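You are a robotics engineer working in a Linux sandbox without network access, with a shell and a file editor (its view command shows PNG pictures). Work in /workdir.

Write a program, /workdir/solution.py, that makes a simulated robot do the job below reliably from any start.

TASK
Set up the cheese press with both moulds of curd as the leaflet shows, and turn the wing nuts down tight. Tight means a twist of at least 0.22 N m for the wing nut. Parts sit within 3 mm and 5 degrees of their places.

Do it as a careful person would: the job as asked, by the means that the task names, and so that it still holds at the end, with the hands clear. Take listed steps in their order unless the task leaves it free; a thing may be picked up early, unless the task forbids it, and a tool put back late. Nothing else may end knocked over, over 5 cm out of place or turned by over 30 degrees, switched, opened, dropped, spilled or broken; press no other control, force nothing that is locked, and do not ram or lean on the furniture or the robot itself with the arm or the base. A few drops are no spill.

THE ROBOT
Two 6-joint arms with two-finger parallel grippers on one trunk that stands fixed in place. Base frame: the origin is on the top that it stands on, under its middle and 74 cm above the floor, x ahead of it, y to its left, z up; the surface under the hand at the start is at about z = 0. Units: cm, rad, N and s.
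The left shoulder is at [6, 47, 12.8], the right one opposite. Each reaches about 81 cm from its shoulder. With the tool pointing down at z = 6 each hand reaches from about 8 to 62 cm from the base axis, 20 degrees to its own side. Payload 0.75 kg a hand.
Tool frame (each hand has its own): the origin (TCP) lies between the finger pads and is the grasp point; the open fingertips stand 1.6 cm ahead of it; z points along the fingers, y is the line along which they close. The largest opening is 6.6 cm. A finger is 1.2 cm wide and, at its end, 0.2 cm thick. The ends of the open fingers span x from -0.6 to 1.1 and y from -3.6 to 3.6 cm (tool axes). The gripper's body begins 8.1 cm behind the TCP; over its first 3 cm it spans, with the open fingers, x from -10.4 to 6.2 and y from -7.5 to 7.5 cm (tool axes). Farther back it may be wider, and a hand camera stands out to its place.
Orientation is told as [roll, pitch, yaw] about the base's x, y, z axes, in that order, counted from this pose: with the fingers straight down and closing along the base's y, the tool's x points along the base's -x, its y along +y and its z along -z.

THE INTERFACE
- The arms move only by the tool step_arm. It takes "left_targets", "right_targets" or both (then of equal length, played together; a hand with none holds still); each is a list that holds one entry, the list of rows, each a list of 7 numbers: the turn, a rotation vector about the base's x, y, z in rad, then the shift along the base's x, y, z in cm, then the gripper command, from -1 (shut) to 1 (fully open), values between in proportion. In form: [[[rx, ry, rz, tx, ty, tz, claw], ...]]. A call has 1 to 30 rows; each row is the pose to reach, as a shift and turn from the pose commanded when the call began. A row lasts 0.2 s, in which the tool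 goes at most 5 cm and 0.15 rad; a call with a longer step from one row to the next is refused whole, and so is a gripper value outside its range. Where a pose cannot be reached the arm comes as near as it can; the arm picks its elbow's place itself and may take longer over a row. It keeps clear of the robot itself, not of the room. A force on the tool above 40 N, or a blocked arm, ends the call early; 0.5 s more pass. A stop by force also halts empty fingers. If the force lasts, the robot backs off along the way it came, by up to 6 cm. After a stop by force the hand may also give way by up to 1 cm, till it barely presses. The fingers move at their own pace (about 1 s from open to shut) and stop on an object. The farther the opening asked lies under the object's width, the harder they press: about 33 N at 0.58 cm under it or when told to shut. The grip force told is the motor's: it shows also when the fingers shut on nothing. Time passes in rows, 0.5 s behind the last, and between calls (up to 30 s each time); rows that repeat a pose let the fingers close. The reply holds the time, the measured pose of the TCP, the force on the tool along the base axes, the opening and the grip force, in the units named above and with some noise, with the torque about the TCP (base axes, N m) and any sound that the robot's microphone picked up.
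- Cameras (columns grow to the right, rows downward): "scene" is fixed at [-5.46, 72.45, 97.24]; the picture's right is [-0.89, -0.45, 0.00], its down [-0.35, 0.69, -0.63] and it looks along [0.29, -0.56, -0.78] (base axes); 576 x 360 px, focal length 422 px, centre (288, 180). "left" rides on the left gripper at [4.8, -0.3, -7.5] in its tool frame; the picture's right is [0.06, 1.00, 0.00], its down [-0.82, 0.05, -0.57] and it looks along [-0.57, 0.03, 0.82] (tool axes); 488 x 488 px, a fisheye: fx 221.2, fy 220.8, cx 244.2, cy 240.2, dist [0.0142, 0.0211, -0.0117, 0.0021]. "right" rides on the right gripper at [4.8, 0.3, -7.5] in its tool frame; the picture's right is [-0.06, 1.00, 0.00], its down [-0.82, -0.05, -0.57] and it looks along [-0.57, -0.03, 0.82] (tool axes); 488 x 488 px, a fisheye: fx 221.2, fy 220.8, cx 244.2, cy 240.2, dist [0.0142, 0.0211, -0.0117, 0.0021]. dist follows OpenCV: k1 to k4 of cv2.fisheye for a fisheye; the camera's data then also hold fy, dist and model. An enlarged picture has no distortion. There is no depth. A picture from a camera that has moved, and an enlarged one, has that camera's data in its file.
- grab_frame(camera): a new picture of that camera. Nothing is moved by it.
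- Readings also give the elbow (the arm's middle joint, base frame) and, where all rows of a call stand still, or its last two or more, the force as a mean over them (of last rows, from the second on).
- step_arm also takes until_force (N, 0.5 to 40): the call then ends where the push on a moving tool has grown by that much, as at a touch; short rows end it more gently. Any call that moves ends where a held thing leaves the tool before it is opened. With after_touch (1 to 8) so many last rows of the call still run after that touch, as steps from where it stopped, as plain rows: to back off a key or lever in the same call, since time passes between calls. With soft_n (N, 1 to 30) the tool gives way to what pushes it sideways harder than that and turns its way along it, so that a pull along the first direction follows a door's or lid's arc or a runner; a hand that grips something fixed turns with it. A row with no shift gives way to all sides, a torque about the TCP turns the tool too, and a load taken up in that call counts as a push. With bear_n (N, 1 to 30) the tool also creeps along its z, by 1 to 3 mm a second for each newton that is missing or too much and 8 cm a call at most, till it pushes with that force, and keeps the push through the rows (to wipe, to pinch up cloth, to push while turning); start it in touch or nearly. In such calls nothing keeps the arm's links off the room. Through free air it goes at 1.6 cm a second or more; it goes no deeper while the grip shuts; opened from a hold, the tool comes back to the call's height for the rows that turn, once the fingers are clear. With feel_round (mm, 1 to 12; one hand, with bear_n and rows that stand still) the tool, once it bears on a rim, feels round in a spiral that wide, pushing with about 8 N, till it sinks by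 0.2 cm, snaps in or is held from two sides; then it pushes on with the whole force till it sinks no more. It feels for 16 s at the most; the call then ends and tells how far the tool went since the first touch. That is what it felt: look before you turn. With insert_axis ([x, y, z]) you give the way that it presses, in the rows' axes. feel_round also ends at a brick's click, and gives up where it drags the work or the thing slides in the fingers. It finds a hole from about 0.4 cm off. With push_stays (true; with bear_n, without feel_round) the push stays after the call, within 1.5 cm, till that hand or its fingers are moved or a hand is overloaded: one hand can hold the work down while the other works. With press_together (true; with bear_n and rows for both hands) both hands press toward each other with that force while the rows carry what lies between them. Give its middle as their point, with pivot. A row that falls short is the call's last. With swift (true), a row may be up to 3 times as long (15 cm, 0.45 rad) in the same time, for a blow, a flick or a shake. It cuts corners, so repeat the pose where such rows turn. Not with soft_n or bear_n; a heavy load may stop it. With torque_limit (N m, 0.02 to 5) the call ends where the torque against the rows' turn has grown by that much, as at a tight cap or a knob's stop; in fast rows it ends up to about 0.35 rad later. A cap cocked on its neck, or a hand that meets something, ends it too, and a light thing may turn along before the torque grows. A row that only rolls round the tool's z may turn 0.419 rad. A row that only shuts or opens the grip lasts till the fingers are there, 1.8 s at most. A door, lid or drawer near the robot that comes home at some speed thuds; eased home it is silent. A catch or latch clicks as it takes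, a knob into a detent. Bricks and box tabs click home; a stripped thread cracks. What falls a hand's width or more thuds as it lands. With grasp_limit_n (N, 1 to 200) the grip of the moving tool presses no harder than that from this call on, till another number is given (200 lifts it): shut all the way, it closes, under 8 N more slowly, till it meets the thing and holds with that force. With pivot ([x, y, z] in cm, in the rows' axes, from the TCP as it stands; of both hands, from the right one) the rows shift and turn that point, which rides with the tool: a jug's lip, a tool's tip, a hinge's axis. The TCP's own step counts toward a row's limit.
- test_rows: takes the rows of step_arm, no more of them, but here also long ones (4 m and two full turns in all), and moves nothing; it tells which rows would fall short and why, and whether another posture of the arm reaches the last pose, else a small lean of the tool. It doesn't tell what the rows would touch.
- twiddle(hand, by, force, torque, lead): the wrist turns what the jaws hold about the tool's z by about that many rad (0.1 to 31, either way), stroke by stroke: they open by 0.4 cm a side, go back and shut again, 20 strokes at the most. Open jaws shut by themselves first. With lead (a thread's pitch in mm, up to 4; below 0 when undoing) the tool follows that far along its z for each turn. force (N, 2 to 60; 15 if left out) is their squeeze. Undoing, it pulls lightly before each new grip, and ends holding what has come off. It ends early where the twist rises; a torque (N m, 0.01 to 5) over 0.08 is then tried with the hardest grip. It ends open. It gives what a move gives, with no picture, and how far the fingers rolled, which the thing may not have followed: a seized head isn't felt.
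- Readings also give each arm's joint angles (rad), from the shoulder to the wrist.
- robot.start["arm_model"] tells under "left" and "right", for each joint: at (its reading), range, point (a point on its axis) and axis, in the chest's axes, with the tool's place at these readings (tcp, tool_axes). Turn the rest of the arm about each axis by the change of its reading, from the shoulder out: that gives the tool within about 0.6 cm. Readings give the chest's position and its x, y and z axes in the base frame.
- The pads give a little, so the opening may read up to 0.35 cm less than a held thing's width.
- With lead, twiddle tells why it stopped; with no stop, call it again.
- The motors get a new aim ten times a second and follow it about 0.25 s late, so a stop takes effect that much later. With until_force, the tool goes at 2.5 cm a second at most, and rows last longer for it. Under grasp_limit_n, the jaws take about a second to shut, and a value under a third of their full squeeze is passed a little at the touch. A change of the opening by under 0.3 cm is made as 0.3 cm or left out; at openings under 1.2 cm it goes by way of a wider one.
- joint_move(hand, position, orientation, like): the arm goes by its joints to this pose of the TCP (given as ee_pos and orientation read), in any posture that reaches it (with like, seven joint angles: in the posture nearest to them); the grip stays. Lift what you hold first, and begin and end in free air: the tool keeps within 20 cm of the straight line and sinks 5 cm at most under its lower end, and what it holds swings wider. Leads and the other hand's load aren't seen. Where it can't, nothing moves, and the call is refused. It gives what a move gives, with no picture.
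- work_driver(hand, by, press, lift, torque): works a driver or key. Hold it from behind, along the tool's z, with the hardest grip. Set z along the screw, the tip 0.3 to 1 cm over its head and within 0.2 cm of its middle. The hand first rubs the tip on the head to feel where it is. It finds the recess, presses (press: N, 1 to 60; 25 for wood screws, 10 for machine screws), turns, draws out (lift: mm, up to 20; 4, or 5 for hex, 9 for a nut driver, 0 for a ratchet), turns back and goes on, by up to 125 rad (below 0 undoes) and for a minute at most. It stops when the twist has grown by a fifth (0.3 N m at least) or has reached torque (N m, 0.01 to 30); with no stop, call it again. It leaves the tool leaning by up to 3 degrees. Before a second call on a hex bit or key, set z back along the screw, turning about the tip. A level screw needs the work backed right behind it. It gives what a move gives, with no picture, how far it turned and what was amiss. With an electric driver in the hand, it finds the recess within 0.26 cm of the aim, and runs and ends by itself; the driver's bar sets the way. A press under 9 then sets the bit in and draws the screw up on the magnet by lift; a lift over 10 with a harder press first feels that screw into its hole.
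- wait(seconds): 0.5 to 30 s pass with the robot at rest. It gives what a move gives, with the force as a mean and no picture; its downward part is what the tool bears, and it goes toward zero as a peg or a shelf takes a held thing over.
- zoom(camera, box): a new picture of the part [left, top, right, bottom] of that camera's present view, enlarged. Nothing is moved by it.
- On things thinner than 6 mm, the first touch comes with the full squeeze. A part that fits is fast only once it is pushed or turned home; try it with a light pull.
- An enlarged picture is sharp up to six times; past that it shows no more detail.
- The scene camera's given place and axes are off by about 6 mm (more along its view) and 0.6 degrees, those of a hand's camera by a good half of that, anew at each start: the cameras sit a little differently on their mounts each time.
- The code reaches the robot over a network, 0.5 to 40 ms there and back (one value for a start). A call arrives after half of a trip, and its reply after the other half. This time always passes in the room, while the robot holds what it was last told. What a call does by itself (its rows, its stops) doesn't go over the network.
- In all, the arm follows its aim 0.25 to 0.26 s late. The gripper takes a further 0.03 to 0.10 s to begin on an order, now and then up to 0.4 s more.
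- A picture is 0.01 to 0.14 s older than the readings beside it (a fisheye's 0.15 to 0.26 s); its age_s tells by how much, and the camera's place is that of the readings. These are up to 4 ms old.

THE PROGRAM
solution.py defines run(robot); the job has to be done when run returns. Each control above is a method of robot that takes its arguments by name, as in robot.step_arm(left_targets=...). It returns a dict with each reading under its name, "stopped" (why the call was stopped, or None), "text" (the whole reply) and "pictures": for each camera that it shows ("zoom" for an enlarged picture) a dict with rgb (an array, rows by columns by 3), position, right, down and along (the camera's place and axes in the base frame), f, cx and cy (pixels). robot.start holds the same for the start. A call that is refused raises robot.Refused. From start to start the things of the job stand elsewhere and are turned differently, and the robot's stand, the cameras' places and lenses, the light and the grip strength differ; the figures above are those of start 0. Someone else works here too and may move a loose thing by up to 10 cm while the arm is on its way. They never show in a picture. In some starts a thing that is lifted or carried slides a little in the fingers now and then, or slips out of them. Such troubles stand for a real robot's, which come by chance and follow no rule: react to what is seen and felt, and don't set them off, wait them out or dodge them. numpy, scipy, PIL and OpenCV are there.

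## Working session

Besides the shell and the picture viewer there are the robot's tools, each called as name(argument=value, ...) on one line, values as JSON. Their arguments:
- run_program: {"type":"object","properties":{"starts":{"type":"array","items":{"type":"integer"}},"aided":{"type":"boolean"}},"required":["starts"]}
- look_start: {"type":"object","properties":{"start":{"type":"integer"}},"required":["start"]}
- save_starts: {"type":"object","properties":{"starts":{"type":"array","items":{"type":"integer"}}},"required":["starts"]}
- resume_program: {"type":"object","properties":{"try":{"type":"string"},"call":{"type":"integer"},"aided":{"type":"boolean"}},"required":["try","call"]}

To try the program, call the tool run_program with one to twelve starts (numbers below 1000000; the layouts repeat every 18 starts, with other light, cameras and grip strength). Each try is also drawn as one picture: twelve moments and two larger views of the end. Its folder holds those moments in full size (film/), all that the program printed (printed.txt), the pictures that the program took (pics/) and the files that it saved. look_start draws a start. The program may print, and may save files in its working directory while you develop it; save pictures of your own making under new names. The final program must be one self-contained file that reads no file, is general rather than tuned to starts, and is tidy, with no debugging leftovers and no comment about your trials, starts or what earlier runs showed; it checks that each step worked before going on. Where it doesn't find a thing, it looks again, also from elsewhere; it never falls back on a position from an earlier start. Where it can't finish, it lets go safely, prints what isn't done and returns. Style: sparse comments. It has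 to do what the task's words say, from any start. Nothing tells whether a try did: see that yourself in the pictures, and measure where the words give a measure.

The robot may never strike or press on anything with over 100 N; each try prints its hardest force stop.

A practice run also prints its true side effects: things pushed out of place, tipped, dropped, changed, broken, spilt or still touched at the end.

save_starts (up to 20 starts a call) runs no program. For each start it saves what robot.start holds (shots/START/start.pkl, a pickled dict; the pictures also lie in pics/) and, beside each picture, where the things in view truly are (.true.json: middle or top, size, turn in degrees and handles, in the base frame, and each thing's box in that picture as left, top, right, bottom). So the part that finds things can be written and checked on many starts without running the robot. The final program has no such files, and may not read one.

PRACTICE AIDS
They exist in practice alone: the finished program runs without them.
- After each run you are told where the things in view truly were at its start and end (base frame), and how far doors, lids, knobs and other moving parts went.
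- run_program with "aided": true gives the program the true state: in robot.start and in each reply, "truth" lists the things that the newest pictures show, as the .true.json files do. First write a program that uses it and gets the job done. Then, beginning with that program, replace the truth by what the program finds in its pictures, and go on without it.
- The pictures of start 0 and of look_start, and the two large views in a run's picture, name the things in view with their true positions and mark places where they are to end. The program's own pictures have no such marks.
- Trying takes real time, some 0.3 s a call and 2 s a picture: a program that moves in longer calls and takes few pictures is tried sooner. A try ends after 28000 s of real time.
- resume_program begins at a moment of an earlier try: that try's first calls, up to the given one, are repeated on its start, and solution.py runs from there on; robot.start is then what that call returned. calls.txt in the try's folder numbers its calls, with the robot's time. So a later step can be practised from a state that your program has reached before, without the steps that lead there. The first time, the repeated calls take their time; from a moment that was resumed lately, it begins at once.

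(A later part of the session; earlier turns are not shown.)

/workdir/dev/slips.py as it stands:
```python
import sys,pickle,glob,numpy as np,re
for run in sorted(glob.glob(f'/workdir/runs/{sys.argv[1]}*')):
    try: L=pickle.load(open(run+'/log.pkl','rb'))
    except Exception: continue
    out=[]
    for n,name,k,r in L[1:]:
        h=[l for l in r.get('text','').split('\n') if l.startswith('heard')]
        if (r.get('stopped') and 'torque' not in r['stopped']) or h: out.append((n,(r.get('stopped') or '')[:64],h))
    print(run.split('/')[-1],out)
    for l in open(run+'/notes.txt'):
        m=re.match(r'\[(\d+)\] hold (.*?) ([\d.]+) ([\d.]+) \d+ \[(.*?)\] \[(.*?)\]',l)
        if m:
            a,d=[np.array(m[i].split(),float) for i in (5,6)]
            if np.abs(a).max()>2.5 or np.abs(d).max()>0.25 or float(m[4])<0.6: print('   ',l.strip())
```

run_program(starts=[132,133,134,135,136,137], aided=true)

```text
start 132: the program ran to its end; ended at 1348 s after 960 calls; force stops 0; side effects: none; picture: runs/021_start132/film.png
truly, at the start (base frame, cm): whey pan middle [16.2, 25.2, 1.2], turned -111.0 degrees; press bar middle [46.3, -26.9, 1.0], turned -111.0 degrees; cheese mould middle [42.9, 15.9, 2.6], turned -99.0 degrees; follower middle [34.7, 38.6, 2.0], turned -80.0 degrees; press spring middle [11.6, -13.0, 1.5], turned -94.0 degrees; spring collar middle [10.7, -23.9, 0.5], turned -77.0 degrees; cheese mould middle [33.9, 24.5, 2.6], turned -84.0 degrees; follower middle [28.6, 47.0, 2.0], turned -114.0 degrees; press spring middle [17.6, -15.0, 1.5], turned -56.0 degrees; spring collar middle [17.7, -29.8, 0.5], turned -116.0 degrees; wing nut middle [18.9, -36.8, 1.3], turned -109.0 degrees; wing nut middle [26.1,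 -41.5, 1.3], turned -87.0 degrees; leaflet middle [63.4, 26.5, 13.3], turned -90.0 degrees; water jug middle [68.0, -50.0, 10.5], turned -75.0 degrees
truly, at the end (base frame, cm): whey pan middle [29.9, 0.1, 3.0], turned -90.0 degrees; press bar middle [30.0, -0.1, 10.2], turned -90.0 degrees; cheese mould middle [29.9, -3.8, 4.8], turned -141.0 degrees; follower middle [30.0, -3.7, 7.2], turned -125.0 degrees; press spring middle [29.9, 10.9, 12.7], turned -95.0 degrees; spring collar middle [30.0, -10.8, 14.8], turned -121.0 degrees; cheese mould middle [29.9, 4.0, 4.8], turned -96.0 degrees; follower middle [29.8, 4.1, 7.2], turned -160.0 degrees; press spring middle [30.0, -10.8, 12.7], turned -146.0 degrees; spring collar middle [30.0, 10.8, 14.8], turned -147.0 degrees; wing nut middle [30.0, 10.8, 17.2], turned -4.0 degrees; wing nut middle [30.0, -10.8, 16.5], turned 136.0 degrees
TROUBLE not found: wing nut

start 133: the program ran to its end; ended at 1160 s after 752 calls; force stops 0; side effects: none; picture: runs/021_start133/film.png
truly, at the start (base frame, cm): whey pan middle [12.8, 19.7, 1.2], turned -97.0 degrees; press bar middle [40.4, -33.0, 1.0], turned -90.0 degrees; cheese mould middle [31.5, 15.5, 2.6], turned -113.0 degrees; follower middle [29.7, 33.1, 2.0], turned -93.0 degrees; press spring middle [15.1, -26.5, 1.5], turned -66.0 degrees; spring collar middle [21.2, -35.6, 0.5], turned -96.0 degrees; cheese mould middle [26.4, 24.8, 2.6], turned -71.0 degrees; follower middle [21.9, 38.0, 2.0], turned -72.0 degrees; press spring middle [24.0, -23.4, 1.5], turned -84.0 degrees; spring collar middle [32.2, -24.4, 0.5], turned -123.0 degrees; wing nut middle [7.2, -32.6, 1.3], turned -87.0 degrees; wing nut middle [34.0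, -46.6, 1.3], turned -94.0 degrees; leaflet middle [49.0, 13.3, 13.3], turned -94.0 degrees; water jug middle [63.0, -55.0, 10.5], turned -75.0 degrees
truly, at the end (base frame, cm): whey pan middle [25.0, -4.9, 3.0], turned -90.0 degrees; press bar middle [25.0, -5.1, 10.2], turned -90.0 degrees; cheese mould middle [25.0, -8.7, 4.8], turned -130.0 degrees; follower middle [25.0, -8.6, 7.2], turned 73.0 degrees; press spring middle [25.0, -15.8, 12.7], turned -86.0 degrees; spring collar middle [25.0, -15.9, 14.8], turned -81.0 degrees; cheese mould middle [24.9, -0.9, 4.8], turned 47.0 degrees; follower middle [24.9, -0.9, 7.2], turned 18.0 degrees; press spring middle [24.9, 5.8, 12.7], turned -20.0 degrees; spring collar middle [25.0, 5.8, 14.8], turned -168.0 degrees; wing nut middle [25.0, 5.8, 17.2], turned -89.0 degrees; wing nut middle [25.0, -15.8, 16.5], turned 137.0 degrees; water jug middle [63.0, -55.0, 10.5], turned -75.0 degrees
TROUBLE not found: wing nut

start 134: the program ran to its end; ended at 1377 s after 946 calls; force stops 0; side effects: none; picture: runs/021_start134/film.png
truly, at the start (base frame, cm): whey pan middle [9.0, 25.9, 1.2], turned -116.0 degrees; press bar middle [31.2, -32.0, 1.0], turned -69.0 degrees; cheese mould middle [25.6, 20.0, 2.6], turned -79.0 degrees; follower middle [30.3, 38.5, 2.0], turned -116.0 degrees; press spring middle [2.6, -14.7, 1.5], turned -123.0 degrees; spring collar middle [6.7, -22.7, 0.5], turned -120.0 degrees; cheese mould middle [29.3, 29.1, 2.6], turned -113.0 degrees; follower middle [22.3, 43.8, 2.0], turned -87.0 degrees; press spring middle [29.9, -15.6, 1.5], turned -55.0 degrees; spring collar middle [15.2, -29.1, 0.5], turned -100.0 degrees; wing nut middle [4.9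, -33.4, 1.3], turned -71.0 degrees; wing nut middle [18.3, -36.4, 1.3], turned -74.0 degrees; leaflet middle [47.9, 35.5, 13.3], turned -88.0 degrees; water jug middle [58.0, -50.0, 10.5], turned -75.0 degrees
truly, at the end (base frame, cm): whey pan middle [20.0, -0.5, 3.4], turned -90.0 degrees; press bar middle [20.0, 0.0, 11.3], turned -90.0 degrees; cheese mould middle [20.1, 3.5, 5.0], turned 41.0 degrees; follower middle [20.0, -4.1, 7.7], turned -173.0 degrees; press spring middle [20.0, -10.9, 12.8], turned 160.0 degrees; spring collar middle [20.0, 10.6, 16.8], turned 74.0 degrees; cheese mould middle [20.0, -4.3, 5.3], turned -159.0 degrees; follower middle [20.1, 3.6, 7.4], turned 15.0 degrees; press spring middle [20.0, 10.6, 14.8], turned -157.0 degrees; spring collar middle [20.0, -10.8, 14.8], turned 150.0 degrees; wing nut middle [4.9, -33.4, 1.3], turned -71.0 degrees; wing nut middle [20.0, -10.8, 16.5], turned 169.0 degrees; leaflet middle [47.9, 35.5, 13.3], turned -88.0 degrees
TROUBLE the right hand was stopped on its way

start 135: the program ran to its end; ended at 1223 s after 797 calls; force stops 0; side effects: none; picture: runs/021_start135/film.png
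truly, at the start (base frame, cm): whey pan middle [7.5, 19.4, 1.2], turned -87.0 degrees; press bar middle [35.5, -25.9, 1.0], turned -95.0 degrees; cheese mould middle [28.7, 21.1, 2.6], turned -118.0 degrees; follower middle [31.9, 36.3, 2.0], turned -67.0 degrees; press spring middle [19.2, -20.6, 1.5], turned -84.0 degrees; spring collar middle [17.0, -29.7, 0.5], turned -88.0 degrees; cheese mould middle [22.0, 32.2, 2.6], turned -61.0 degrees; follower middle [29.9, 45.5, 2.0], turned -102.0 degrees; press spring middle [23.0, -25.3, 1.5], turned -95.0 degrees; spring collar middle [12.0, -24.6, 0.5], turned -59.0 degrees; wing nut middle [12.5, -31.7, 1.3], turned -101.0 degrees; wing nut middle [23.1, -36.7, 1.3], turned -45.0 degrees; leaflet middle [52.0, 23.9, 13.3], turned -82.0 degrees; water jug middle [63.0, -50.0, 10.5], turned -75.0 degrees
truly, at the end (base frame, cm): whey pan middle [24.9, 0.1, 3.0], turned -90.0 degrees; press bar middle [25.0, -0.1, 10.2], turned -90.0 degrees; cheese mould middle [24.9, -3.8, 4.8], turned -103.0 degrees; follower middle [24.8, -3.7, 7.2], turned -116.0 degrees; press spring middle [25.0, 10.9, 12.7], turned -68.0 degrees; spring collar middle [25.0, -10.8, 14.8], turned 2.0 degrees; cheese mould middle [25.0, 4.0, 4.8], turned -168.0 degrees; follower middle [25.0, 4.0, 7.2], turned -48.0 degrees; press spring middle [25.0, -10.8, 12.7], turned -65.0 degrees; spring collar middle [25.0, 10.8, 14.8], turned 171.0 degrees; wing nut middle [25.0, 10.8, 17.2], turned -133.0 degrees; wing nut middle [25.0, -10.8, 16.5], turned -17.0 degrees; water jug middle [63.0, -50.0, 10.5], turned -75.0 degrees; leaflet middle [52.0, 23.9, 13.3], turned -82.0 degrees
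TROUBLE not found: wing nut

start 136: the program ran to its end; ended at 299 s after 231 calls; force stops 0; side effects: none; picture: runs/021_start136/film.png
truly, at the start (base frame, cm): whey pan middle [9.1, 22.4, 1.2], turned -110.0 degrees; press bar middle [38.9, -16.5, 1.0], turned -117.0 degrees; cheese mould middle [23.7, 19.5, 2.6], turned -123.0 degrees; follower middle [27.8, 42.1, 2.0], turned -68.0 degrees; press spring middle [13.9, -23.7, 1.5], turned -51.0 degrees; spring collar middle [25.4, -27.5, 0.5], turned -75.0 degrees; cheese mould middle [30.2, 29.5, 2.6], turned -64.0 degrees; follower middle [16.6, 37.9, 2.0], turned -97.0 degrees; press spring middle [26.0, -19.4, 1.5], turned -88.0 degrees; spring collar middle [18.0, -28.6, 0.5], turned -70.0 degrees; wing nut middle [8.6, -31.9, 1.3], turned -101.0 degrees; wing nut middle [17.8, -39.0, 1.3], turned -115.0 degrees; leaflet middle [50.0, 36.9, 13.3], turned -97.0 degrees; water jug middle [58.0, -50.0, 10.5], turned -75.0 degrees
truly, at the end (base frame, cm): whey pan middle [20.0, 0.1, 3.0], turned -90.0 degrees; press bar middle [38.9, -16.5, 1.0], turned -117.0 degrees; cheese mould middle [20.0, -3.8, 4.8], turned -94.0 degrees; follower middle [28.5, 40.1, 2.0], turned -75.0 degrees; press spring middle [13.9, -23.7, 1.5], turned -51.0 degrees; spring collar middle [25.4, -27.5, 0.5], turned -75.0 degrees; cheese mould middle [20.0, 4.1, 4.8], turned 10.0 degrees; follower middle [16.6, 37.9, 2.0], turned -97.0 degrees; press spring middle [26.0, -19.4, 1.5], turned -88.0 degrees; spring collar middle [18.0, -28.6, 0.5], turned -70.0 degrees; wing nut middle [8.6, -31.9, 1.3], turned -101.0 degrees; wing nut middle [17.8, -39.0, 1.3], turned -115.0 degrees; leaflet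 middle [50.0, 36.9, 13.3], turned -97.0 degrees; water jug middle [58.0, -50.0, 10.5], turned -75.0 degrees
TROUBLE the left hand was stopped on its way

start 137: the program ran to its end; ended at 891 s after 648 calls; force stops 0; side effects: none; picture: runs/021_start137/film.png
truly, at the start (base frame, cm): whey pan middle [15.2, 26.2, 1.2], turned -123.0 degrees; press bar middle [47.0, -21.6, 1.0], turned -118.0 degrees; cheese mould middle [37.3, 31.7, 2.6], turned -96.0 degrees; follower middle [37.5, 52.4, 2.0], turned -99.0 degrees; press spring middle [34.1, -15.9, 1.5], turned -103.0 degrees; spring collar middle [12.4, -7.9, 0.5], turned -118.0 degrees; cheese mould middle [36.2, 41.5, 2.6], turned -99.0 degrees; follower middle [26.6, 50.0, 2.0], turned -99.0 degrees; press spring middle [23.5, -8.1, 1.5], turned -58.0 degrees; spring collar middle [28.4, -18.5, 0.5], turned -81.0 degrees; wing nut middle [22.9, -25.0, 1.3], turned -60.0 degrees; wing nut middle [18.6, -16.2, 1.3], turned -68.0 degrees; leaflet middle [54.7, 50.9, 13.3], turned -95.0 degrees
truly, at the end (base frame, cm): whey pan middle [29.9, 10.1, 3.0], turned -90.0 degrees; press bar middle [30.0, 9.9, 10.2], turned -90.0 degrees; cheese mould middle [29.9, 6.1, 4.8], turned -92.0 degrees; follower middle [29.8, 14.0, 7.2], turned -68.0 degrees; press spring middle [30.0, -0.9, 12.7], turned -86.0 degrees; spring collar middle [30.0, 20.5, 16.2], turned -170.0 degrees; cheese mould middle [29.9, 14.0, 4.8], turned -45.0 degrees; follower middle [29.8, 6.1, 7.2], turned -179.0 degrees; press spring middle [30.0, 20.7, 12.7], turned -39.0 degrees; spring collar middle [30.1, -0.8, 14.8], turned -99.0 degrees; wing nut middle [15.5, -25.7, 0.9], turned -60.0 degrees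; wing nut middle [18.6, -16.2, 1.3], turned -68.0 degrees; leaflet middle [54.7, 50.9, 13.3], turned -95.0 degrees
TROUBLE not found: wing nut
```

```bash
cd /workdir; F='^\[[0-9]+\] +(settle|down|sight|confirm|fingers|sink|creep|stroke)'; grep -v -E "$F" runs/021_start132/notes.txt | cut -c1-190
```

```text
[64] plan whey pan left 3.06 0.28 lean 0.00  [11.05 26.75  2.66]
[73] take [ 0.01  0.02 -0.18]
[76] hold whey pan 0.22 0.84 153 [-0.86 -0.05 -0.22] [-0.14  0.05 -0.1 ]
[80] hold whey pan 0.22 0.81 153 [0.39 0.11 0.13] [-0.   -0.02  0.02]
[81] seat press 1.00 42 [0.04 0.05 0.04]
[93] entry 0.58 [-0.86  0.26 -0.47] [-0.02 -0.1   0.7 ] [-0.4 -1.2  2.5]
[99] felt None [-0.04 -0.12  0.06] [ 0.4 -4.7  6.8]
[111] seat press 0.89 213 [0.01 0.04 0.08]
[112] placed whey pan 0.65 238 [-2.63 -1.15] [0.16 0.01 0.2 ] true [30.0, -0.1, 3.0] y-90 t0
[117] seat press 1.00 93 [0.02 0.08 0.02]
[118] placed whey pan 0.51 196 [-2.88 -1.06] [0.13 0.04 0.15] true [30.0, -0.1, 3.0] y-90 t0
[118] plan mould left 1.35 5.80 lean 0.00  [42.79 16.29  4.75]
[128] take [-0.07  0.06 -0.19]
[132] hold mould 5.71 0.80 92 [-0.2  -0.1   0.04] [ 0.02  0.04 -0.11]
[136] hold mould 5.71 0.78 93 [-0.04  0.03 -0.01] [0. 0. 0.]
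[137] seat whey pan 0.76 219 [-0.   -0.16 -0.02]
[138]  close 0.75 69 [ 0.01 -0.02 -0.03]
[149] entry 0.40 [-0.48 -0.05  0.05] [ 0.01 -0.11  0.61] [-1.4  3.6  0.6]
[160] seat whey pan 0.81 190 [-0.05 -0.21 -0.07]
[161] placed mould 0.74 94 [ 1.92 -1.93] [ 0.02 -0.03 -0.19] true [30.0, -4.0, 4.8] y-141 t0
[164] seat whey pan 0.63 169 [-0.03 -0.2   0.05]
[165] placed mould 0.79 92 [ 2.4  -2.42] [ 0.02  0.03 -0.3 ] true [30.0, -4.0, 4.8] y-141 t0
[165] plan mould left 1.94 5.80 lean 10.00  [33.75 24.56  4.79]
[176] take [-0.13 -0.02 -0.22]
[179] hold mould 5.75 0.78 72 [-0.07 -0.3   0.05] [-0.07  0.05 -0.12]
[183] hold mould 5.75 0.78 75 [0.06 0.03 0.02] [ 0. -0. -0.]
[184] seat whey pan 0.94 62 [ 0.03 -0.1  -0.09]
[185]  close 0.69 39 [ 0.07 -0.04  0.19]
[189] entry 0.40 [ 0.57 -0.01 -0.06] [-0.07  0.14  0.21] [-0.2  2.9 -1.1]
[199] seat whey pan 0.70 60 [-0.15  0.02 -0.08]
[200] placed mould 0.72 76 [ 2.71 -3.27] [-0.06 -0.18  0.18] true [29.9, 4.0, 4.8] y-97 t0
[205] seat whey pan 0.68 107 [ 0.12  0.14 -0.04]
[206] placed mould 0.48 84 [ 2.19 -2.42] [-0.05 -0.17  0.14] true [29.9, 4.0, 4.8] y-97 t0
[206] plan follower left 3.76 2.80 lean 0.00  [28.1  47.24  4.31]
[218] take [-0.1   0.04 -0.09]
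[221] hold follower 2.63 0.87 56 [-0.31 -0.77 -0.02] [-0.02  0.04 -0.21]
[221] trouble the follower did not go into its place
[226] entry 0 [-0.54 -0.49 -0.03] [ 0.09 -0.11  0.21] [-2.1 -0.4 11.4]
[231] plan follower left 3.75 2.80 lean 0.00  [27.31 29.67  4.16]
[240] take [-0.04 -0.05 -0.11]
[243] hold follower 2.63 0.85 57 [-0.39 -0.68  0.01] [-0.12  0.05 -0.15]
[243] trouble the follower did not go into its place
[247] entry 0 [-0.46 -0.73 -0.41] [ 0.13 -0.1   0.23] [-1.4  1.1 13.5]
[252] plan follower left 3.75 2.80 lean 0.00  [27.35 29.7   4.16]
[261] take [-0.1   0.11 -0.09]
[264] hold follower 2.63 0.85 56 [-0.2  -0.41  0.  ] [-0.05  0.05 -0.1 ]
[267] hold follower 2.63 0.77 55 [0.08 0.02 0.  ] [ 0.   -0.01  0.01]
[268] seat mould 0.93 59 [-0.14  0.01  0.03]
[269]  close 0.93 59 [ 0.02 -0.   -0.01]
[272] entry 2.20 [0.23 0.29 0.25] [-0.11  0.1   1.75] [-0.9  2.4 -0.1]
[281] placed follower 0.97 38 [0.53 0.49] [-0.31 -0.05  0.08] true [29.8, 4.1, 7.2] y-160 t0
[281] plan follower left 4.22 2.80 lean 10.00  [34.06 38.81  4.42]
[294] take [ 0.09  0.03 -0.01]
[297] hold follower 2.64 0.77 59 [-0.56 -1.09 -0.02] [-0.21  0.04 -0.28]
[297] trouble the follower did not go into its place
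[301] entry 0 [-0.51 -0.68 -0.43] [ 0.18 -0.07  0.3 ] [-1.7 -0.3  9.8]
[306] plan follower left 4.22 2.80 lean 10.00  [33.27 32.86  4.27]
[317] take [-0.07  0.03 -0.24]
[320] hold follower 2.64 0.84 56 [-0.15 -0.71  0.02] [-0.08  0.04 -0.17]
[320] trouble the follower did not go into its place
[324] entry 0 [-0.37 -0.8   0.06] [ 0.12 -0.08  0.28] [-1.1  1.9  9.8]
[329] plan follower left 4.22 2.80 lean 10.00  [33.31 32.85  4.27]
[338] take [-0.03  0.08 -0.13]
[341] hold follower 2.63 0.78 58 [-0.27 -0.81  0.02] [-0.1   0.04 -0.14]
[341] trouble the follower did not go into its place
[345] entry 0 [-0.32 -0.56  0.2 ] [ 0.23 -0.09  0.29] [-2.2  0.8 12.2]
[350] plan follower left 4.22 2.80 lean 10.00  [33.4  32.83  4.27]
[359] take [-0.04  0.04 -0.23]
[362] hold follower 2.63 0.82 57 [-0.15 -0.72  0.02] [-0.08  0.05 -0.13]
[362] trouble the follower did not go into its place
[366] entry 0 [-0.31 -0.53  0.  ] [ 0.12 -0.18  0.25] [-3.6  2.2 14.1]
[371] plan follower left 4.22 2.80 lean 10.00  [33.34 32.71  4.27]
[380] take [-0.04  0.12 -0.33]
[383] hold follower 2.62 0.84 57 [-0.44 -0.7  -0.01] [-0.03  0.06 -0.15]
[383] trouble the follower did not go into its place
[387] entry 0 [-0.32 -0.43 -0.  ] [ 0.14 -0.03  0.29] [-3.9  1.9 15.2]
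[392] plan follower left 4.22 2.80 lean 10.00  [33.4  32.86  4.27]
[401] take [-0.01  0.11 -0.14]
[404] hold follower 2.62 0.80 58 [-0.2  -0.78  0.02] [-0.1   0.04 -0.15]
[404] trouble the follower did not go into its place
[408] entry 0 [-0.51 -0.58 -0.18] [ 0.03 -0.08  0.26] [-3.9  0.8 13.2]
[413] plan follower left 4.22 2.80 lean 10.00  [33.24 32.83  4.27]
[422] take [-0.13  0.11 -0.23]
[425] hold follower 2.63 0.82 56 [-0.49 -0.62  0.  ] [-0.02  0.05 -0.15]
[425] trouble the follower did not go into its place
[429] entry 0 [-0.32 -0.75 -0.03] [ 0.13 -0.1   0.27] [-3.8  2.8 15.6]
[435] plan follower left 4.22 2.80 lean 10.00  [33.58 32.61  4.27]
[444] take [-0.13  0.11 -0.09]
[447] hold follower 2.63 0.85 57 [-0.32 -1.17  0.02] [-0.22  0.06 -0.16]
[450] hold follower 2.63 0.76 56 [-0.02 -0.01 -0.02] [ 0.    0.   -0.01]
[451] seat mould 0.92 63 [-0.03  0.01  0.15]
[452]  close 0.85 62 [ 0.01 -0.01 -0.03]
[455] entry 2.20 [0.35 0.21 0.34] [-0.01  0.14  1.87] [-0.1  2.2 -0.5]
[465] placed follower 1.00 38 [0.94 0.11] [-0.02  0.02  0.09] true [29.9, -3.8, 7.2] y-125 t0
[465] plan bar right 1.80 3.60 lean 10.00  [ 46.47 -26.59   2.22]
[475] take [-0.17 -0.01 -0.39]
[479] hold bar 3.56 0.85 77 [-0.02 -0.01  0.21] [-0.04  0.01  0.  ]
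[482] hold bar 3.56 0.85 76 [-0.02 -0.14 -0.07] [ 0.08  0.   -0.03]
[483] seat press 0.97 36 [ 0.04 -0.   -0.03]
[488] entry 6.92 [0.15 0.26 0.02] [0.02 0.04 6.8 ] [2.  2.5 0. ]
[505] placed bar 0.91 76 [ 0.53 -0.41] [-0.13 -0.01 -0.08] true [30.0, 0.0, 10.2] y-90 t0
[505] plan spring right 1.54 2.15 lean 0.00  [ 17.36 -14.82   2.87]
[515] take [ 0.01 -0.13 -0.1 ]
[518] hold spring 2.14 0.72 64 [ 0.21 -2.68  0.06] [-0.03  0.02 -0.27]
[521] hold spring 2.14 0.77 64 [0.09 0.3  0.05] [ 0.01 -0.    0.  ]
[522] seat press 0.79 92 [-0.02  0.01  0.06]
[523]  close 0.98 41 [0.04 0.01 0.04]
[527] entry 4.92 [ 0.15  0.52 -0.2 ] [-0.03  0.02  4.63] [ 0.4 -0.8 -0.5]
[539] placed spring 0.80 46 [ 1.37 -0.54] [ 0.06 -0.05 -0.67] true [30.0, -10.8, 12.7] y-146 t0
[539] plan spring left 2.65 2.15 lean 10.00  [ 11.63 -13.19   3.12]
[550] take [-0.06  0.11 -0.34]
[553] hold spring 2.08 0.63 64 [0.26 1.11 0.02] [ 0.    0.03 -0.15]
[555] hold spring 2.08 0.56 62 [ 1.37 -3.19 -0.01] [-0.08 -0.07 -0.02]
[556] seat press 0.87 135 [-0.05  0.02  0.05]
[557]  close 0.85 47 [ 0.03 -0.02  0.02]
[562] entry 4.92 [ 0.76  0.51 -0.48] [-0.18  0.09  4.4 ] [-0.3  2.1 -0.4]
[575] placed spring 0.84 61 [-0.65 -0.3 ] [0.17 0.04 0.1 ] true [29.9, 10.9, 12.7] y-95 t0
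[575] plan collar right 1.16 2.55 lean 0.00  [ 10.67 -23.71   1.81]
[585] take [ 0.01 -0.09 -0.28]
[588] hold collar 2.38 0.83 52 [-0.32  1.92  0.04] [ 0.    0.01 -0.14]
[591] hold collar 2.38 0.76 52 [-0.27  0.7   0.03] [ 0.01  0.   -0.02]
[592] seat press 0.82 79 [-0.03 -0.02  0.07]
[593]  close 0.95 20 [0.02 0.02 0.04]
[602] entry 1.82 [-0.36  0.37 -0.19] [-0.05 -0.09  1.64] [-1.7 -1.9  0.5]
[611] placed collar 0.89 55 [-2.82  0.68] [-0.15  0.05  0.23] true [30.0, -10.8, 14.8] y-121 t0
[611] plan collar right 5.90 2.55 lean 0.00 relay [15. -3.] [ 17.85 -29.5    1.98]
[620] take [ 0.05 -0.09 -0.07]
[623] hold collar 2.46 0.81 59 [0.12 1.95 0.01] [ 0.04  0.02 -0.14]
[626] hold collar 2.46 0.80 59 [ 0.14 -0.12  0.03] [ 0.01  0.   -0.03]
[629] entry 0 [ 0.66  0.07 -0.03] [-0.05  0.34  0.11] [-1.1 -0.2 14.7]
[635] plan collar left 2.24 2.55 lean 0.00  [15.15 -2.75  1.86]
[650] take [0.05 0.17 0.07]
[654] hold collar 2.38 0.80 51 [0.13 1.74 0.04] [-0.06  0.04 -0.19]
[657] hold collar 2.38 0.80 50 [-0.44 -0.24  0.02] [ 0.01 -0.01 -0.01]
[658] seat press 0.81 101 [-0.05  0.01 -0.02]
[659]  close 0.91 35 [ 0.03 -0.01  0.03]
[663] entry 1.82 [ 0.36  0.06 -0.24] [-0.05  0.03  1.57] [0.3 0.5 0.6]
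[672] placed collar 0.93 55 [0.16 3.51] [0.14 0.07 0.19] true [30.0, 10.8, 14.8] y-147 t0
[672] plan wing nut right 0.98 4.32 lean 0.00  [ 26.4  -41.52   2.52]
[683] take [-0.09  0.02 -0.17]
[686] hold wing nut 4.28 0.73 77 [ 0.04 -0.28  0.18] [ 0.06  0.01 -0.26]
[690] hold wing nut 4.28 0.85 77 [-0.27  0.57  0.07] [-0.    0.01  0.02]
[691] seat press 0.93 92 [-0.14  0.03  0.04]
[692]  close 0.96 28 [ 0.01 -0.    0.01]
[699] first 2.79 [ 0.12 -0.03  0.77] [-1.9 -1.5  7.2] [-0.03 -0.35  0.07]  [30.0, -10.8, 17.1] 168 0
[702] pull -0.01 [  2.4   5.5 -10.7] 4.28 [30.0, -10.8, 17.1] 168 0
[759] placed wing nut 0.48 79 [-6.75 -4.19] [-0.2   0.21  0.59] true [30.0, -10.8, 16.5] y136 t0
[759] plan wing nut right 6.47 1.84 lean 0.00 relay [15.  0.] [ 19.35 -36.63   1.95]
[772] take [-0.05  0.07 -0.13]
[775] hold wing nut 1.75 0.79 66 [-0.33 -0.01 -0.48] [ 0.09  0.02 -0.2 ]
[780] hold wing nut 1.75 0.74 65 [-0.08  0.05 -0.28] [-0.    0.    0.01]
[783] entry 0 [ 0.22 -0.09 -0.03] [-0.08 -0.14  0.13] [-1.8 -4.8 13.2]
[789] plan wing nut left 1.35 4.32 lean 0.00  [14.95 -0.09  2.46]
[804] take [-0.07  0.15 -0.19]
[807] hold wing nut 4.28 0.70 78 [ 0.13 -1.01 -0.27] [-0.03  0.03 -0.06]
[811] hold wing nut 4.28 0.78 77 [0.38 1.14 0.22] [0.01 0.   0.03]
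[812] seat press 0.96 112 [-0.05  0.01 -0.01]
[813]  close 0.91 35 [-0.02  0.    0.02]
[819] first -2.56 [ 0.11 -0.04  0.83] [-0.5 -0.4 -2.5] [ 0.03 -0.06  0.09] stopped in row 3 (left hand): the torque grew by the amount asked; the commanded pose is now the measured one [30.0
[822] pull 0.01 [  3.4  -4.8 -14.9] 4.22 [30.0, 10.8, 17.3] 58 0 [30.0, -10.8, 16.5] 136 0
[840] wings 0.30 89.84
[840] trouble the wing nut is not on its rod
[847] entry 0 [ 0.    0.04 -0.3 ] [-0.08 -0.06 -0.25] [-0.6  1.3  1.2]
[851] plan wing nut left 2.08 4.32 lean 0.00  [29.93 20.92  2.46]
[854] trouble the wing nut is not where it was
[960] TROUBLE not found: wing nut
```

```bash
cd /workdir && python dev/slips.py 021; for s in 133 135; do echo == $s; grep -E "trouble|TROUBLE|plan|first|pull|wings|felt" runs/021_start$s/notes.txt | cut -c1-190; done
```

```text
021_start132 [(838, 'stopped in row 3 (left hand): the held thing left the tool; the ', [])]
    [297] hold follower 2.64 0.77 59 [-0.56 -1.09 -0.02] [-0.21  0.04 -0.28]
    [518] hold spring 2.14 0.72 64 [ 0.21 -2.68  0.06] [-0.03  0.02 -0.27]
    [555] hold spring 2.08 0.56 62 [ 1.37 -3.19 -0.01] [-0.08 -0.07 -0.02]
    [686] hold wing nut 4.28 0.73 77 [ 0.04 -0.28  0.18] [ 0.06  0.01 -0.26]
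021_start133 []
    [329] hold spring 2.13 0.69 64 [  0.67 -11.17  -0.14] [-0.51 -0.01  0.1 ]
    [472] hold wing nut 4.28 0.59 79 [0.27 0.43 0.35] [ 0.01 -0.    0.04]
    [565] hold wing nut 1.76 0.73 67 [ 0.47 -0.58 -3.11] [ 0.05  0.03 -0.04]
021_start134 [(232, 'stopped in row 3 (left hand): the held thing left the tool; the ', []), (569, 'stopped in row 3 (right hand): the held thing left the tool; the', []), (718, 'stopped in row 19 (right hand): the held thing left the tool; th', []), (721, 'stopped in row 1 (right hand): the held thing left the tool; the', []), (946, 'stopped in row 3 (right hand): the held thing left the tool; the', [])]
    [302] hold follower 2.63 0.81 60 [ 0.04  0.25 -0.01] [ 0.13 -0.01 -0.99]
    [387] hold bar 3.55 0.83 72 [-0.09 -0.66  0.25] [ 0.32 -0.02 -0.07]
    [570] hold wing nut 1.78 0.64 52 [-0.77 -0.79  6.73] [ 0.24 -0.05  1.81]
021_start135 [(672, 'stopped in row 4 (left hand): the held thing left the tool; the ', [])]
    [116] hold mould 5.71 0.77 84 [-0.08 -0.74 -0.02] [-0.26  0.04 -0.24]
    [236] hold follower 2.63 0.54 63 [-0.55  7.15 -0.02] [ 0.53  0.07 -0.25]
    [398] hold spring 2.07 0.66 61 [-0.79 -2.36  0.  ] [-0.15 -0.02 -0.27]
    [489] hold collar 2.38 0.82 50 [0.07 2.39 0.06] [ 0.14  0.03 -0.26]
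021_start136 [(231, 'stopped in row 4 (left hand): the held thing left the tool; the ', [])]
    [103] hold whey pan 0.23 0.81 131 [ 0.81 -0.15  0.14] [-0.    0.01  0.75]
021_start137 [(76, 'stopped in row 7 (left hand): the held thing left the tool; the ', []), (412, 'stopped in row 18 (left hand): the held thing left the tool; the', ['heard: thud']), (537, 'stopped in row 7 (right hand): the held thing left the tool; the', [])]
    [90] hold whey pan 0.24 0.69 136 [-0.43 -3.11 -0.25] [-0.08  0.02 -0.05]
    [92] hold whey pan 0.24 0.71 136 [2.73 0.   0.28] [-0.06 -0.13  0.13]
    [372] hold spring 2.07 0.65 66 [ 0.52 -4.31  0.03] [ 0.01  0.01 -0.14]
    [473] hold collar 2.48 0.82 62 [-0.47  0.68 -0.02] [-0.26  0.   -0.07]
    [476] hold collar 2.38 0.83 52 [-0.69  2.71 -0.01] [-0.04  0.01  0.09]
== 133
[65] plan whey pan left 3.77 0.28 lean 10.00  [ 8.37 20.16  2.62]
[70] trouble the whey pan is not where it was
[73] plan whey pan left 3.84 0.28 lean 10.00  [ 4.6  26.72  2.62]
[109] plan mould left 1.30 5.80 lean 0.00  [26.8  24.49  4.73]
[150] plan mould left 2.02 5.80 lean 10.00  [31.84 15.41  4.82]
[198] plan follower left 3.90 2.80 lean 0.00  [22.46 37.76  4.31]
[239] plan follower left 5.82 2.80 lean 10.00  [30.36 32.81  4.28]
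[273] plan bar right 1.06 3.60 lean 0.00  [ 40.5  -32.84   2.03]
[315] plan spring right 1.27 2.15 lean 0.00  [ 15.13 -26.25   2.86]
[349] plan spring right 4.50 2.15 lean 20.00  [ 24.01 -23.47   2.88]
[389] plan collar right 2.01 2.55 lean 0.00  [ 21.4  -35.47   2.01]
[419] plan collar right 3.70 2.55 lean 10.00  [ 32.59 -24.78   1.95]
[459] plan wing nut right 0.93 4.32 lean 0.00  [ 33.96 -46.76   2.5 ]
[490] first 2.80 [ 0.02 -0.07  0.74] [ 0.9 -1.7  8.8] [-0.1   0.19  0.05]  [25.0, -15.8, 17.1] 170 0
[493] pull 0.01 [  5.4   6.1 -10.6] 4.28 [25.0, -15.8, 17.1] 170 0
[550] plan wing nut right 10.80 1.84 lean 20.00 relay [ 9. -9.] [  6.9  -32.01   1.9 ]
[578] plan wing nut left 2.24 4.32 lean 0.00  [ 9.29 -8.81  2.46]
[608] first -1.94 [-0.14 -0.04  0.96] [-0.3  0.5  1.8] [-0.04  0.    0.04] stopped in row 3 (left hand): the torque grew by the amount asked; the commanded pose is now the measured one [25.0
[611] pull -0.01 [  2.8  -5.1 -16.3] 4.26 [25.0, 5.8, 17.3] -95 0 [25.0, -15.8, 16.5] 137 0
[627] wings 0.41 16.67
[627] trouble the wing nut is not on its rod
[638] plan wing nut left 1.35 4.32 lean 0.00  [23.57 18.42  2.46]
[641] trouble the wing nut is not where it was
[752] TROUBLE not found: wing nut
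== 135
[63] plan whey pan left 3.20 0.28 lean 0.00  [ 2.34 18.6   2.51]
[103] plan mould left 1.16 5.80 lean 0.00  [28.51 20.98  4.75]
[143] plan mould left 1.59 5.80 lean 10.00  [22.09 32.19  4.78]
[185] plan follower left 3.65 2.80 lean 0.00  [29.61 45.66  4.22]
[218] plan follower left 3.91 2.80 lean 0.00  [31.77 36.16  4.31]
[236] trouble the follower did not go into its place
[246] plan follower left 4.48 2.80 lean 0.00  [11.61  2.35  4.16]
[259] trouble the follower did not go into its place
[268] plan follower left 4.51 2.80 lean 0.00  [11.95  2.73  4.16]
[298] plan bar right 1.43 3.60 lean 0.00  [ 35.57 -25.43   2.01]
[344] plan spring right 1.41 2.15 lean 0.00  [ 23.31 -25.11   2.72]
[385] plan spring right 6.30 2.15 lean 30.00  [ 19.08 -20.84   2.86]
[420] plan collar right 2.30 2.55 lean 0.00  [ 17.37 -29.5    1.81]
[448] plan collar right 6.10 2.55 lean 0.00 relay [12. -9.] [ 12.06 -24.34   1.81]
[471] plan collar left 2.27 2.55 lean 0.00  [11.83 -9.01  1.86]
[513] plan wing nut right 0.97 4.32 lean 0.00  [ 23.24 -36.58   2.56]
[541] first 2.79 [ 0.06 -0.06  0.7 ] [1.5 1.  4.5] [-0.01 -0.11  0.1 ]  [25.0, -10.8, 17.2] 170 0
[544] pull -0.00 [  4.1   7.  -10. ] 4.28 [25.0, -10.8, 17.2] 170 0
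[606] plan wing nut right 8.37 1.84 lean 10.00 relay [ 9. -9.] [ 12.45 -31.23   1.94]
[634] plan wing nut left 3.03 4.32 lean 0.00  [ 8.88 -8.89  2.46]
[665] first -2.14 [-0.17 -0.08  0.7 ] [-1.5  1.  -3.4] [-0.28 -0.04  0.02] stopped in row 6 (left hand): the torque grew by the amount asked; the commanded pose is now the measured one [25.0
[668] pull 0.01 [  1.7  -4.4 -13. ] 4.26 [25.0, 10.8, 17.3] -107 0 [25.0, -10.8, 16.5] -17 0
[681] wings 0.33 86.09
[681] trouble the wing nut is not on its rod
[692] plan wing nut left 1.57 4.32 lean 0.00  [23.55 21.65  2.46]
[695] trouble the wing nut is not where it was
[797] TROUBLE not found: wing nut
```

```bash
cd /workdir && F='^\[[0-9]+\] +(settle|sight|fingers|sink|creep|stroke)'; grep -v -E "$F" runs/021_start134/notes.txt | awk -F'[][]' '$2>60 && $2<125 || $2>215 && $2<310' | cut -c1-170; echo; grep -E "trouble|plan|placed" runs/021_start134/notes.txt | awk -F'[][]' '$2>120' | cut -c1-170; echo == 136;  grep -v -E "$F" runs/021_start136/notes.txt | tail -12| cut -c1-170
```

```text
[61] confirm spring [  2.57 -14.66   0.17] 153.43 0.85 0.80
[62] confirm collar [ 15.18 -29.11  -0.02] 0.00 0.90 0.91
[63] confirm collar [  6.68 -22.65  -0.16] 90.00 0.90 0.95
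[64] confirm wing nut [  4.97 -33.36   0.1 ] 109.63 0.76 0.78
[65] confirm wing nut [ 18.29 -36.35   0.13] 105.74 0.61 0.72
[67] confirm bar [ 31.25 -31.83  -0.05] 111.28 0.95 0.95
[67] plan whey pan left 3.05 0.28 lean 0.00  [13.2  23.78  2.51]
[72] confirm whey pan [ 8.9  26.04  0.16] 64.89 0.88 0.88
[77] take [-0.14  0.21 -0.09]
[80] hold whey pan 0.22 0.86 144 [ 0.99 -0.57  0.01] [-0.09 -0.04 -0.15]
[84] hold whey pan 0.22 0.86 144 [0.07 0.01 0.06] [ 0.01 -0.   -0.01]
[85] seat press 0.97 37 [ 0.01 -0.    0.13]
[93] entry 0.58 [-0.3   0.1  -0.15] [-0.05 -0.21  0.34] [-0.2  0.5  5. ]
[94]   down 0.25 [-0.06 -0.2   0.34] [-2.5  6.2 10.3] 
[95]   down 0.50 [-0.05 -0.21  0.34] [-1.3  4.6 12.5] 
[96]   down 0.75 [-0.05 -0.21  0.34] [-1.4  5.3 16.4] 
[97]   down 0.99 [-0.01 -0.43  0.31] [-0.4  3.9 18.4] 
[99] felt None [ 0.05 -0.49  0.23] [-3.7  7.4  9. ]
[100]   down 0.25 [ 0.06 -0.45  0.21] [-2.2  3.3 17.2] 
[101]   down 0.50 [ 0.05 -0.44  0.2 ] [-2.4  3.4 18.9] 
[109] seat press 0.90 216 [ 0.02 -0.03  0.09]
[110] placed whey pan 0.92 264 [ 0.22 -4.52] [-0.63 -0.1   0.48] true [20.1, -0.6, 3.4] y-90 t2
[113] seat press 0.89 102 [0.03 0.13 0.1 ]
[114] placed whey pan 0.94 247 [-1.31  3.43] [-0.59 -0.09  0.51] true [20.1, -0.6, 3.4] y-90 t2
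[114] plan mould left 1.28 5.80 lean 0.00  [29.2  28.99  4.83]
[119] confirm mould [29.17 29.14  0.14] 90.00 0.95 0.86
[124] take [-0.01  0.12 -0.42]
[216] entry 0 [-0.25 -0.68 -0.21] [ 0.05 -0.1   0.18] [-0.9  0.3  8.9]
[217]   down 0.23 [ 0.07 -0.11  0.16] [-3.8  1.8 19.4] 
[218]   down 0.31 [ 0.12 -0.14 -0.01] [-4.7  2.7 19.5] 
[221] plan follower left 3.82 2.80 lean 0.00  [27.34 32.74  4.16]
[225] confirm follower [27.12 32.88  0.25] -30.20 0.79 0.87
[230] take [-0.06 -0.05 -0.01]
[232] trouble the follower slipped out of the fingers
[236] confirm follower [26.7  32.84  0.28] -0.00 0.87 0.91
[236] plan follower left 3.82 2.80 lean 0.00  [26.91 32.72  4.31]
[240] confirm follower [26.67 32.96  0.24] 0.00 0.83 0.87
[246] take [-0.   -0.06 -0.11]
[249] hold follower 2.63 0.86 61 [-0.   -0.86 -0.02] [-0.08  0.   -0.06]
[251] hold follower 2.63 0.83 61 [0.   0.01 0.01] [ 0. -0.  0.]
[252] seat mould 0.89 56 [ 0.06 -0.01 -0.03]
[253]  close 1.00 55 [ 0.04 -0.08  0.03]
[256] entry 2.20 [ 0.14 -0.19 -0.06] [-0.11  0.14  2.07] [-0.5  0.1  0.3]
[257]   down 0.00 [-0.17  0.36  1.17] [1.6 0.  1.4] 
[258]   down 0.00 [-0.24  0.54  0.13] [-0.1  0.1  0.6] 
[259]   down 0.03 [-0.24  0.67 -0.09] [ 0.5 -1.6  8.9] 
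[260]   down 0.28 [-0.24  0.65 -0.09] [ 0.5 -0.4 10.4] 
[261]   down 0.52 [-0.23  0.61 -0.1 ] [-1.1 -0.2 12.5] 
[265] placed follower 0.79 52 [-1.06  0.98] [-0.24 -0.34 -0.01] true [20.0, -4.2, 7.7] y-172 t2
[265] plan follower left 3.91 2.80 lean 0.00  [22.36 43.83  4.31]
[269] confirm follower [22.18 43.79  0.21] 90.00 0.85 0.88
[274] take [-0.13  0.04 -0.18]
[277] hold follower 2.63 0.89 60 [-0.06 -0.63  0.01] [-0.01  0.02 -0.  ]
[280] hold follower 2.63 0.83 60 [0.09 0.   0.04] [ 0.   -0.01 -0.  ]
[281] seat mould 0.59 58 [-0.1   0.26 -0.03]
[282]  close 0.51 57 [ 0.01 -0.02 -0.04]
[289] entry 2.20 [-0.35 -0.16  0.02] [ 0.01 -0.08  2.24] [0.4 2.6 4.3]
[290]   down 0.56 [ 0.07 -0.47  2.26] [-0.6  1.6 12.5] 
[291]   down 1.07 [ 0.03 -0.54  2.22] [-1.1  1.5 17.3] 
[293] felt None [ 0.16 -1.    2.27] [-2.3  5.2 10.5]
[294]   down 0.46 [ 0.28 -1.31  2.19] [-1.6  3.4 18.1] 
[295]   down 0.67 [ 0.34 -1.45  1.84] [-1.3  3.2 18.7] 
[296]   down 0.82 [ 0.36 -1.58  1.45] [-0.8  3.  19.6] 
[298] felt None [ 0.55 -2.34  1.53] [ 1.1 -1.9 11.4]
[302] hold follower 2.63 0.81 60 [ 0.04  0.25 -0.01] [ 0.13 -0.01 -0.99]
[302] trouble the follower did not go into its place
[309] entry 0 [-0.68 -0.27  0.32] [ 0.09 -0.27  0.46] [-2.6  2.6 20. ]

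[153] placed mould 0.45 99 [ 1.85 -1.07] [ 0.24 -0.06  0.04] true [20.2, -4.9, 5.3] y-158 t3
[157] placed mould 0.35 100 [ 1.5  -0.32] [ 0.2  -0.08  0.03] true [20.2, -4.9, 5.3] y-158 t3
[157] plan mould left 1.45 5.80 lean 0.00  [25.55 19.9   4.75]
[192] placed mould 0.63 38 [-0.97  5.92] [ 0.62  0.05 -0.08] true [20.1, 2.9, 5.0] y41 t3
[198] placed mould 0.26 100 [-0.82  7.32] [ 0.55  0.03 -0.05] true [20.1, 2.9, 5.0] y41 t3
[198] plan follower left 3.83 2.80 lean 0.00  [30.43 38.34  4.31]
[212] trouble the follower did not go into its place
[221] plan follower left 3.82 2.80 lean 0.00  [27.34 32.74  4.16]
[232] trouble the follower slipped out of the fingers
[236] plan follower left 3.82 2.80 lean 0.00  [26.91 32.72  4.31]
[265] placed follower 0.79 52 [-1.06  0.98] [-0.24 -0.34 -0.01] true [20.0, -4.2, 7.7] y-172 t2
[265] plan follower left 3.91 2.80 lean 0.00  [22.36 43.83  4.31]
[302] trouble the follower did not go into its place
[316] plan follower left 3.94 2.80 lean 0.00  [21.33 20.39  4.16]
[328] trouble the follower did not go into its place
[337] plan follower left 3.93 2.80 lean 0.00  [21.24 20.65  4.16]
[369] placed follower 1.00 38 [0.74 1.92] [0.1  0.17 0.06] true [20.1, 3.2, 7.4] y15 t2
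[369] plan bar right 1.44 3.60 lean 0.00  [ 31.16 -31.59   2.06]
[411] placed bar 0.80 90 [-1.77 -0.36] [-0.15 -0.    0.15] true [20.0, 0.0, 10.5] y-90 t2
[411] plan spring right 2.32 2.15 lean 0.00  [  2.35 -14.54   3.01]
[450] placed spring 0.55 60 [ 2.55 -0.41] [0.05 0.03 0.28] true [20.0, -10.8, 13.5] y177 t2
[450] plan spring right 5.13 2.15 lean 20.00  [ 30.62 -15.6    2.8 ]
[488] placed spring 0.56 59 [ 0.07 -1.49] [-0.36  0.12 -0.52] true [20.0, 10.8, 12.6] y-158 t2
[488] plan collar right 2.10 2.55 lean 0.00  [ 15.18 -28.86   1.84]
[518] placed collar 0.47 55 [ 4.14 -1.32] [-0.06  0.04  0.17] true [20.0, -10.8, 15.5] y-153 t2
[518] plan collar right 4.33 2.55 lean 20.00  [  6.68 -22.81   2.  ]
[523] trouble the collar is not where it was
[523] plan collar right 4.61 2.55 lean 20.00  [  8.12 -28.41   2.  ]
[557] placed collar 0.93 45 [ 0.61 -2.5 ] [0.03 0.1  0.04] true [20.0, 10.8, 14.8] y74 t0
[557] plan wing nut right 1.50 4.32 lean 0.00  [ 18.29 -36.35   2.59]
[570] trouble the wing nut does not lie well in the fingers
[578] plan wing nut right 1.00 4.32 lean 0.00  [ 26.8  -33.03   2.46]
[582] trouble the wing nut is not where it was
[582] plan wing nut right 1.45 4.32 lean 0.00  [ 18.16 -36.82   2.61]
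[945] trouble the wing nut did not get tight
== 136
[205]   down 0.27 [-0.02  0.02 -0.19] [-0.1 -1.1 10.4] 
[206]   down 0.52 [-0.   -0.02 -0.19] [ 0.8  0.3 11.8] 
[212] seat whey pan 0.75 153 [0.16 0.03 0.02]
[213] placed mould 0.80 88 [1.98 0.51] [ 0.14 -0.05 -0.15] true [20.0, -3.8, 4.8] y-94 t0
[216] seat whey pan 0.75 114 [ 0.22  0.03 -0.04]
[217] placed mould 0.75 84 [0.98 0.32] [ 0.14  0.   -0.14] true [20.0, -3.8, 4.8] y-94 t0
[217] plan follower left 3.72 2.80 lean 0.00  [28.62 41.62  4.31]
[222] confirm follower [28.44 41.77  0.34] 135.00 0.78 0.88
[227] take [-0.18  0.06 -0.24]
[230] hold follower 2.64 0.90 57 [-0.33 -0.64 -0.02] [-0.07  0.03 -0.13]
[230] trouble the follower did not go into its place
[231] TROUBLE the left hand was stopped on its way
```

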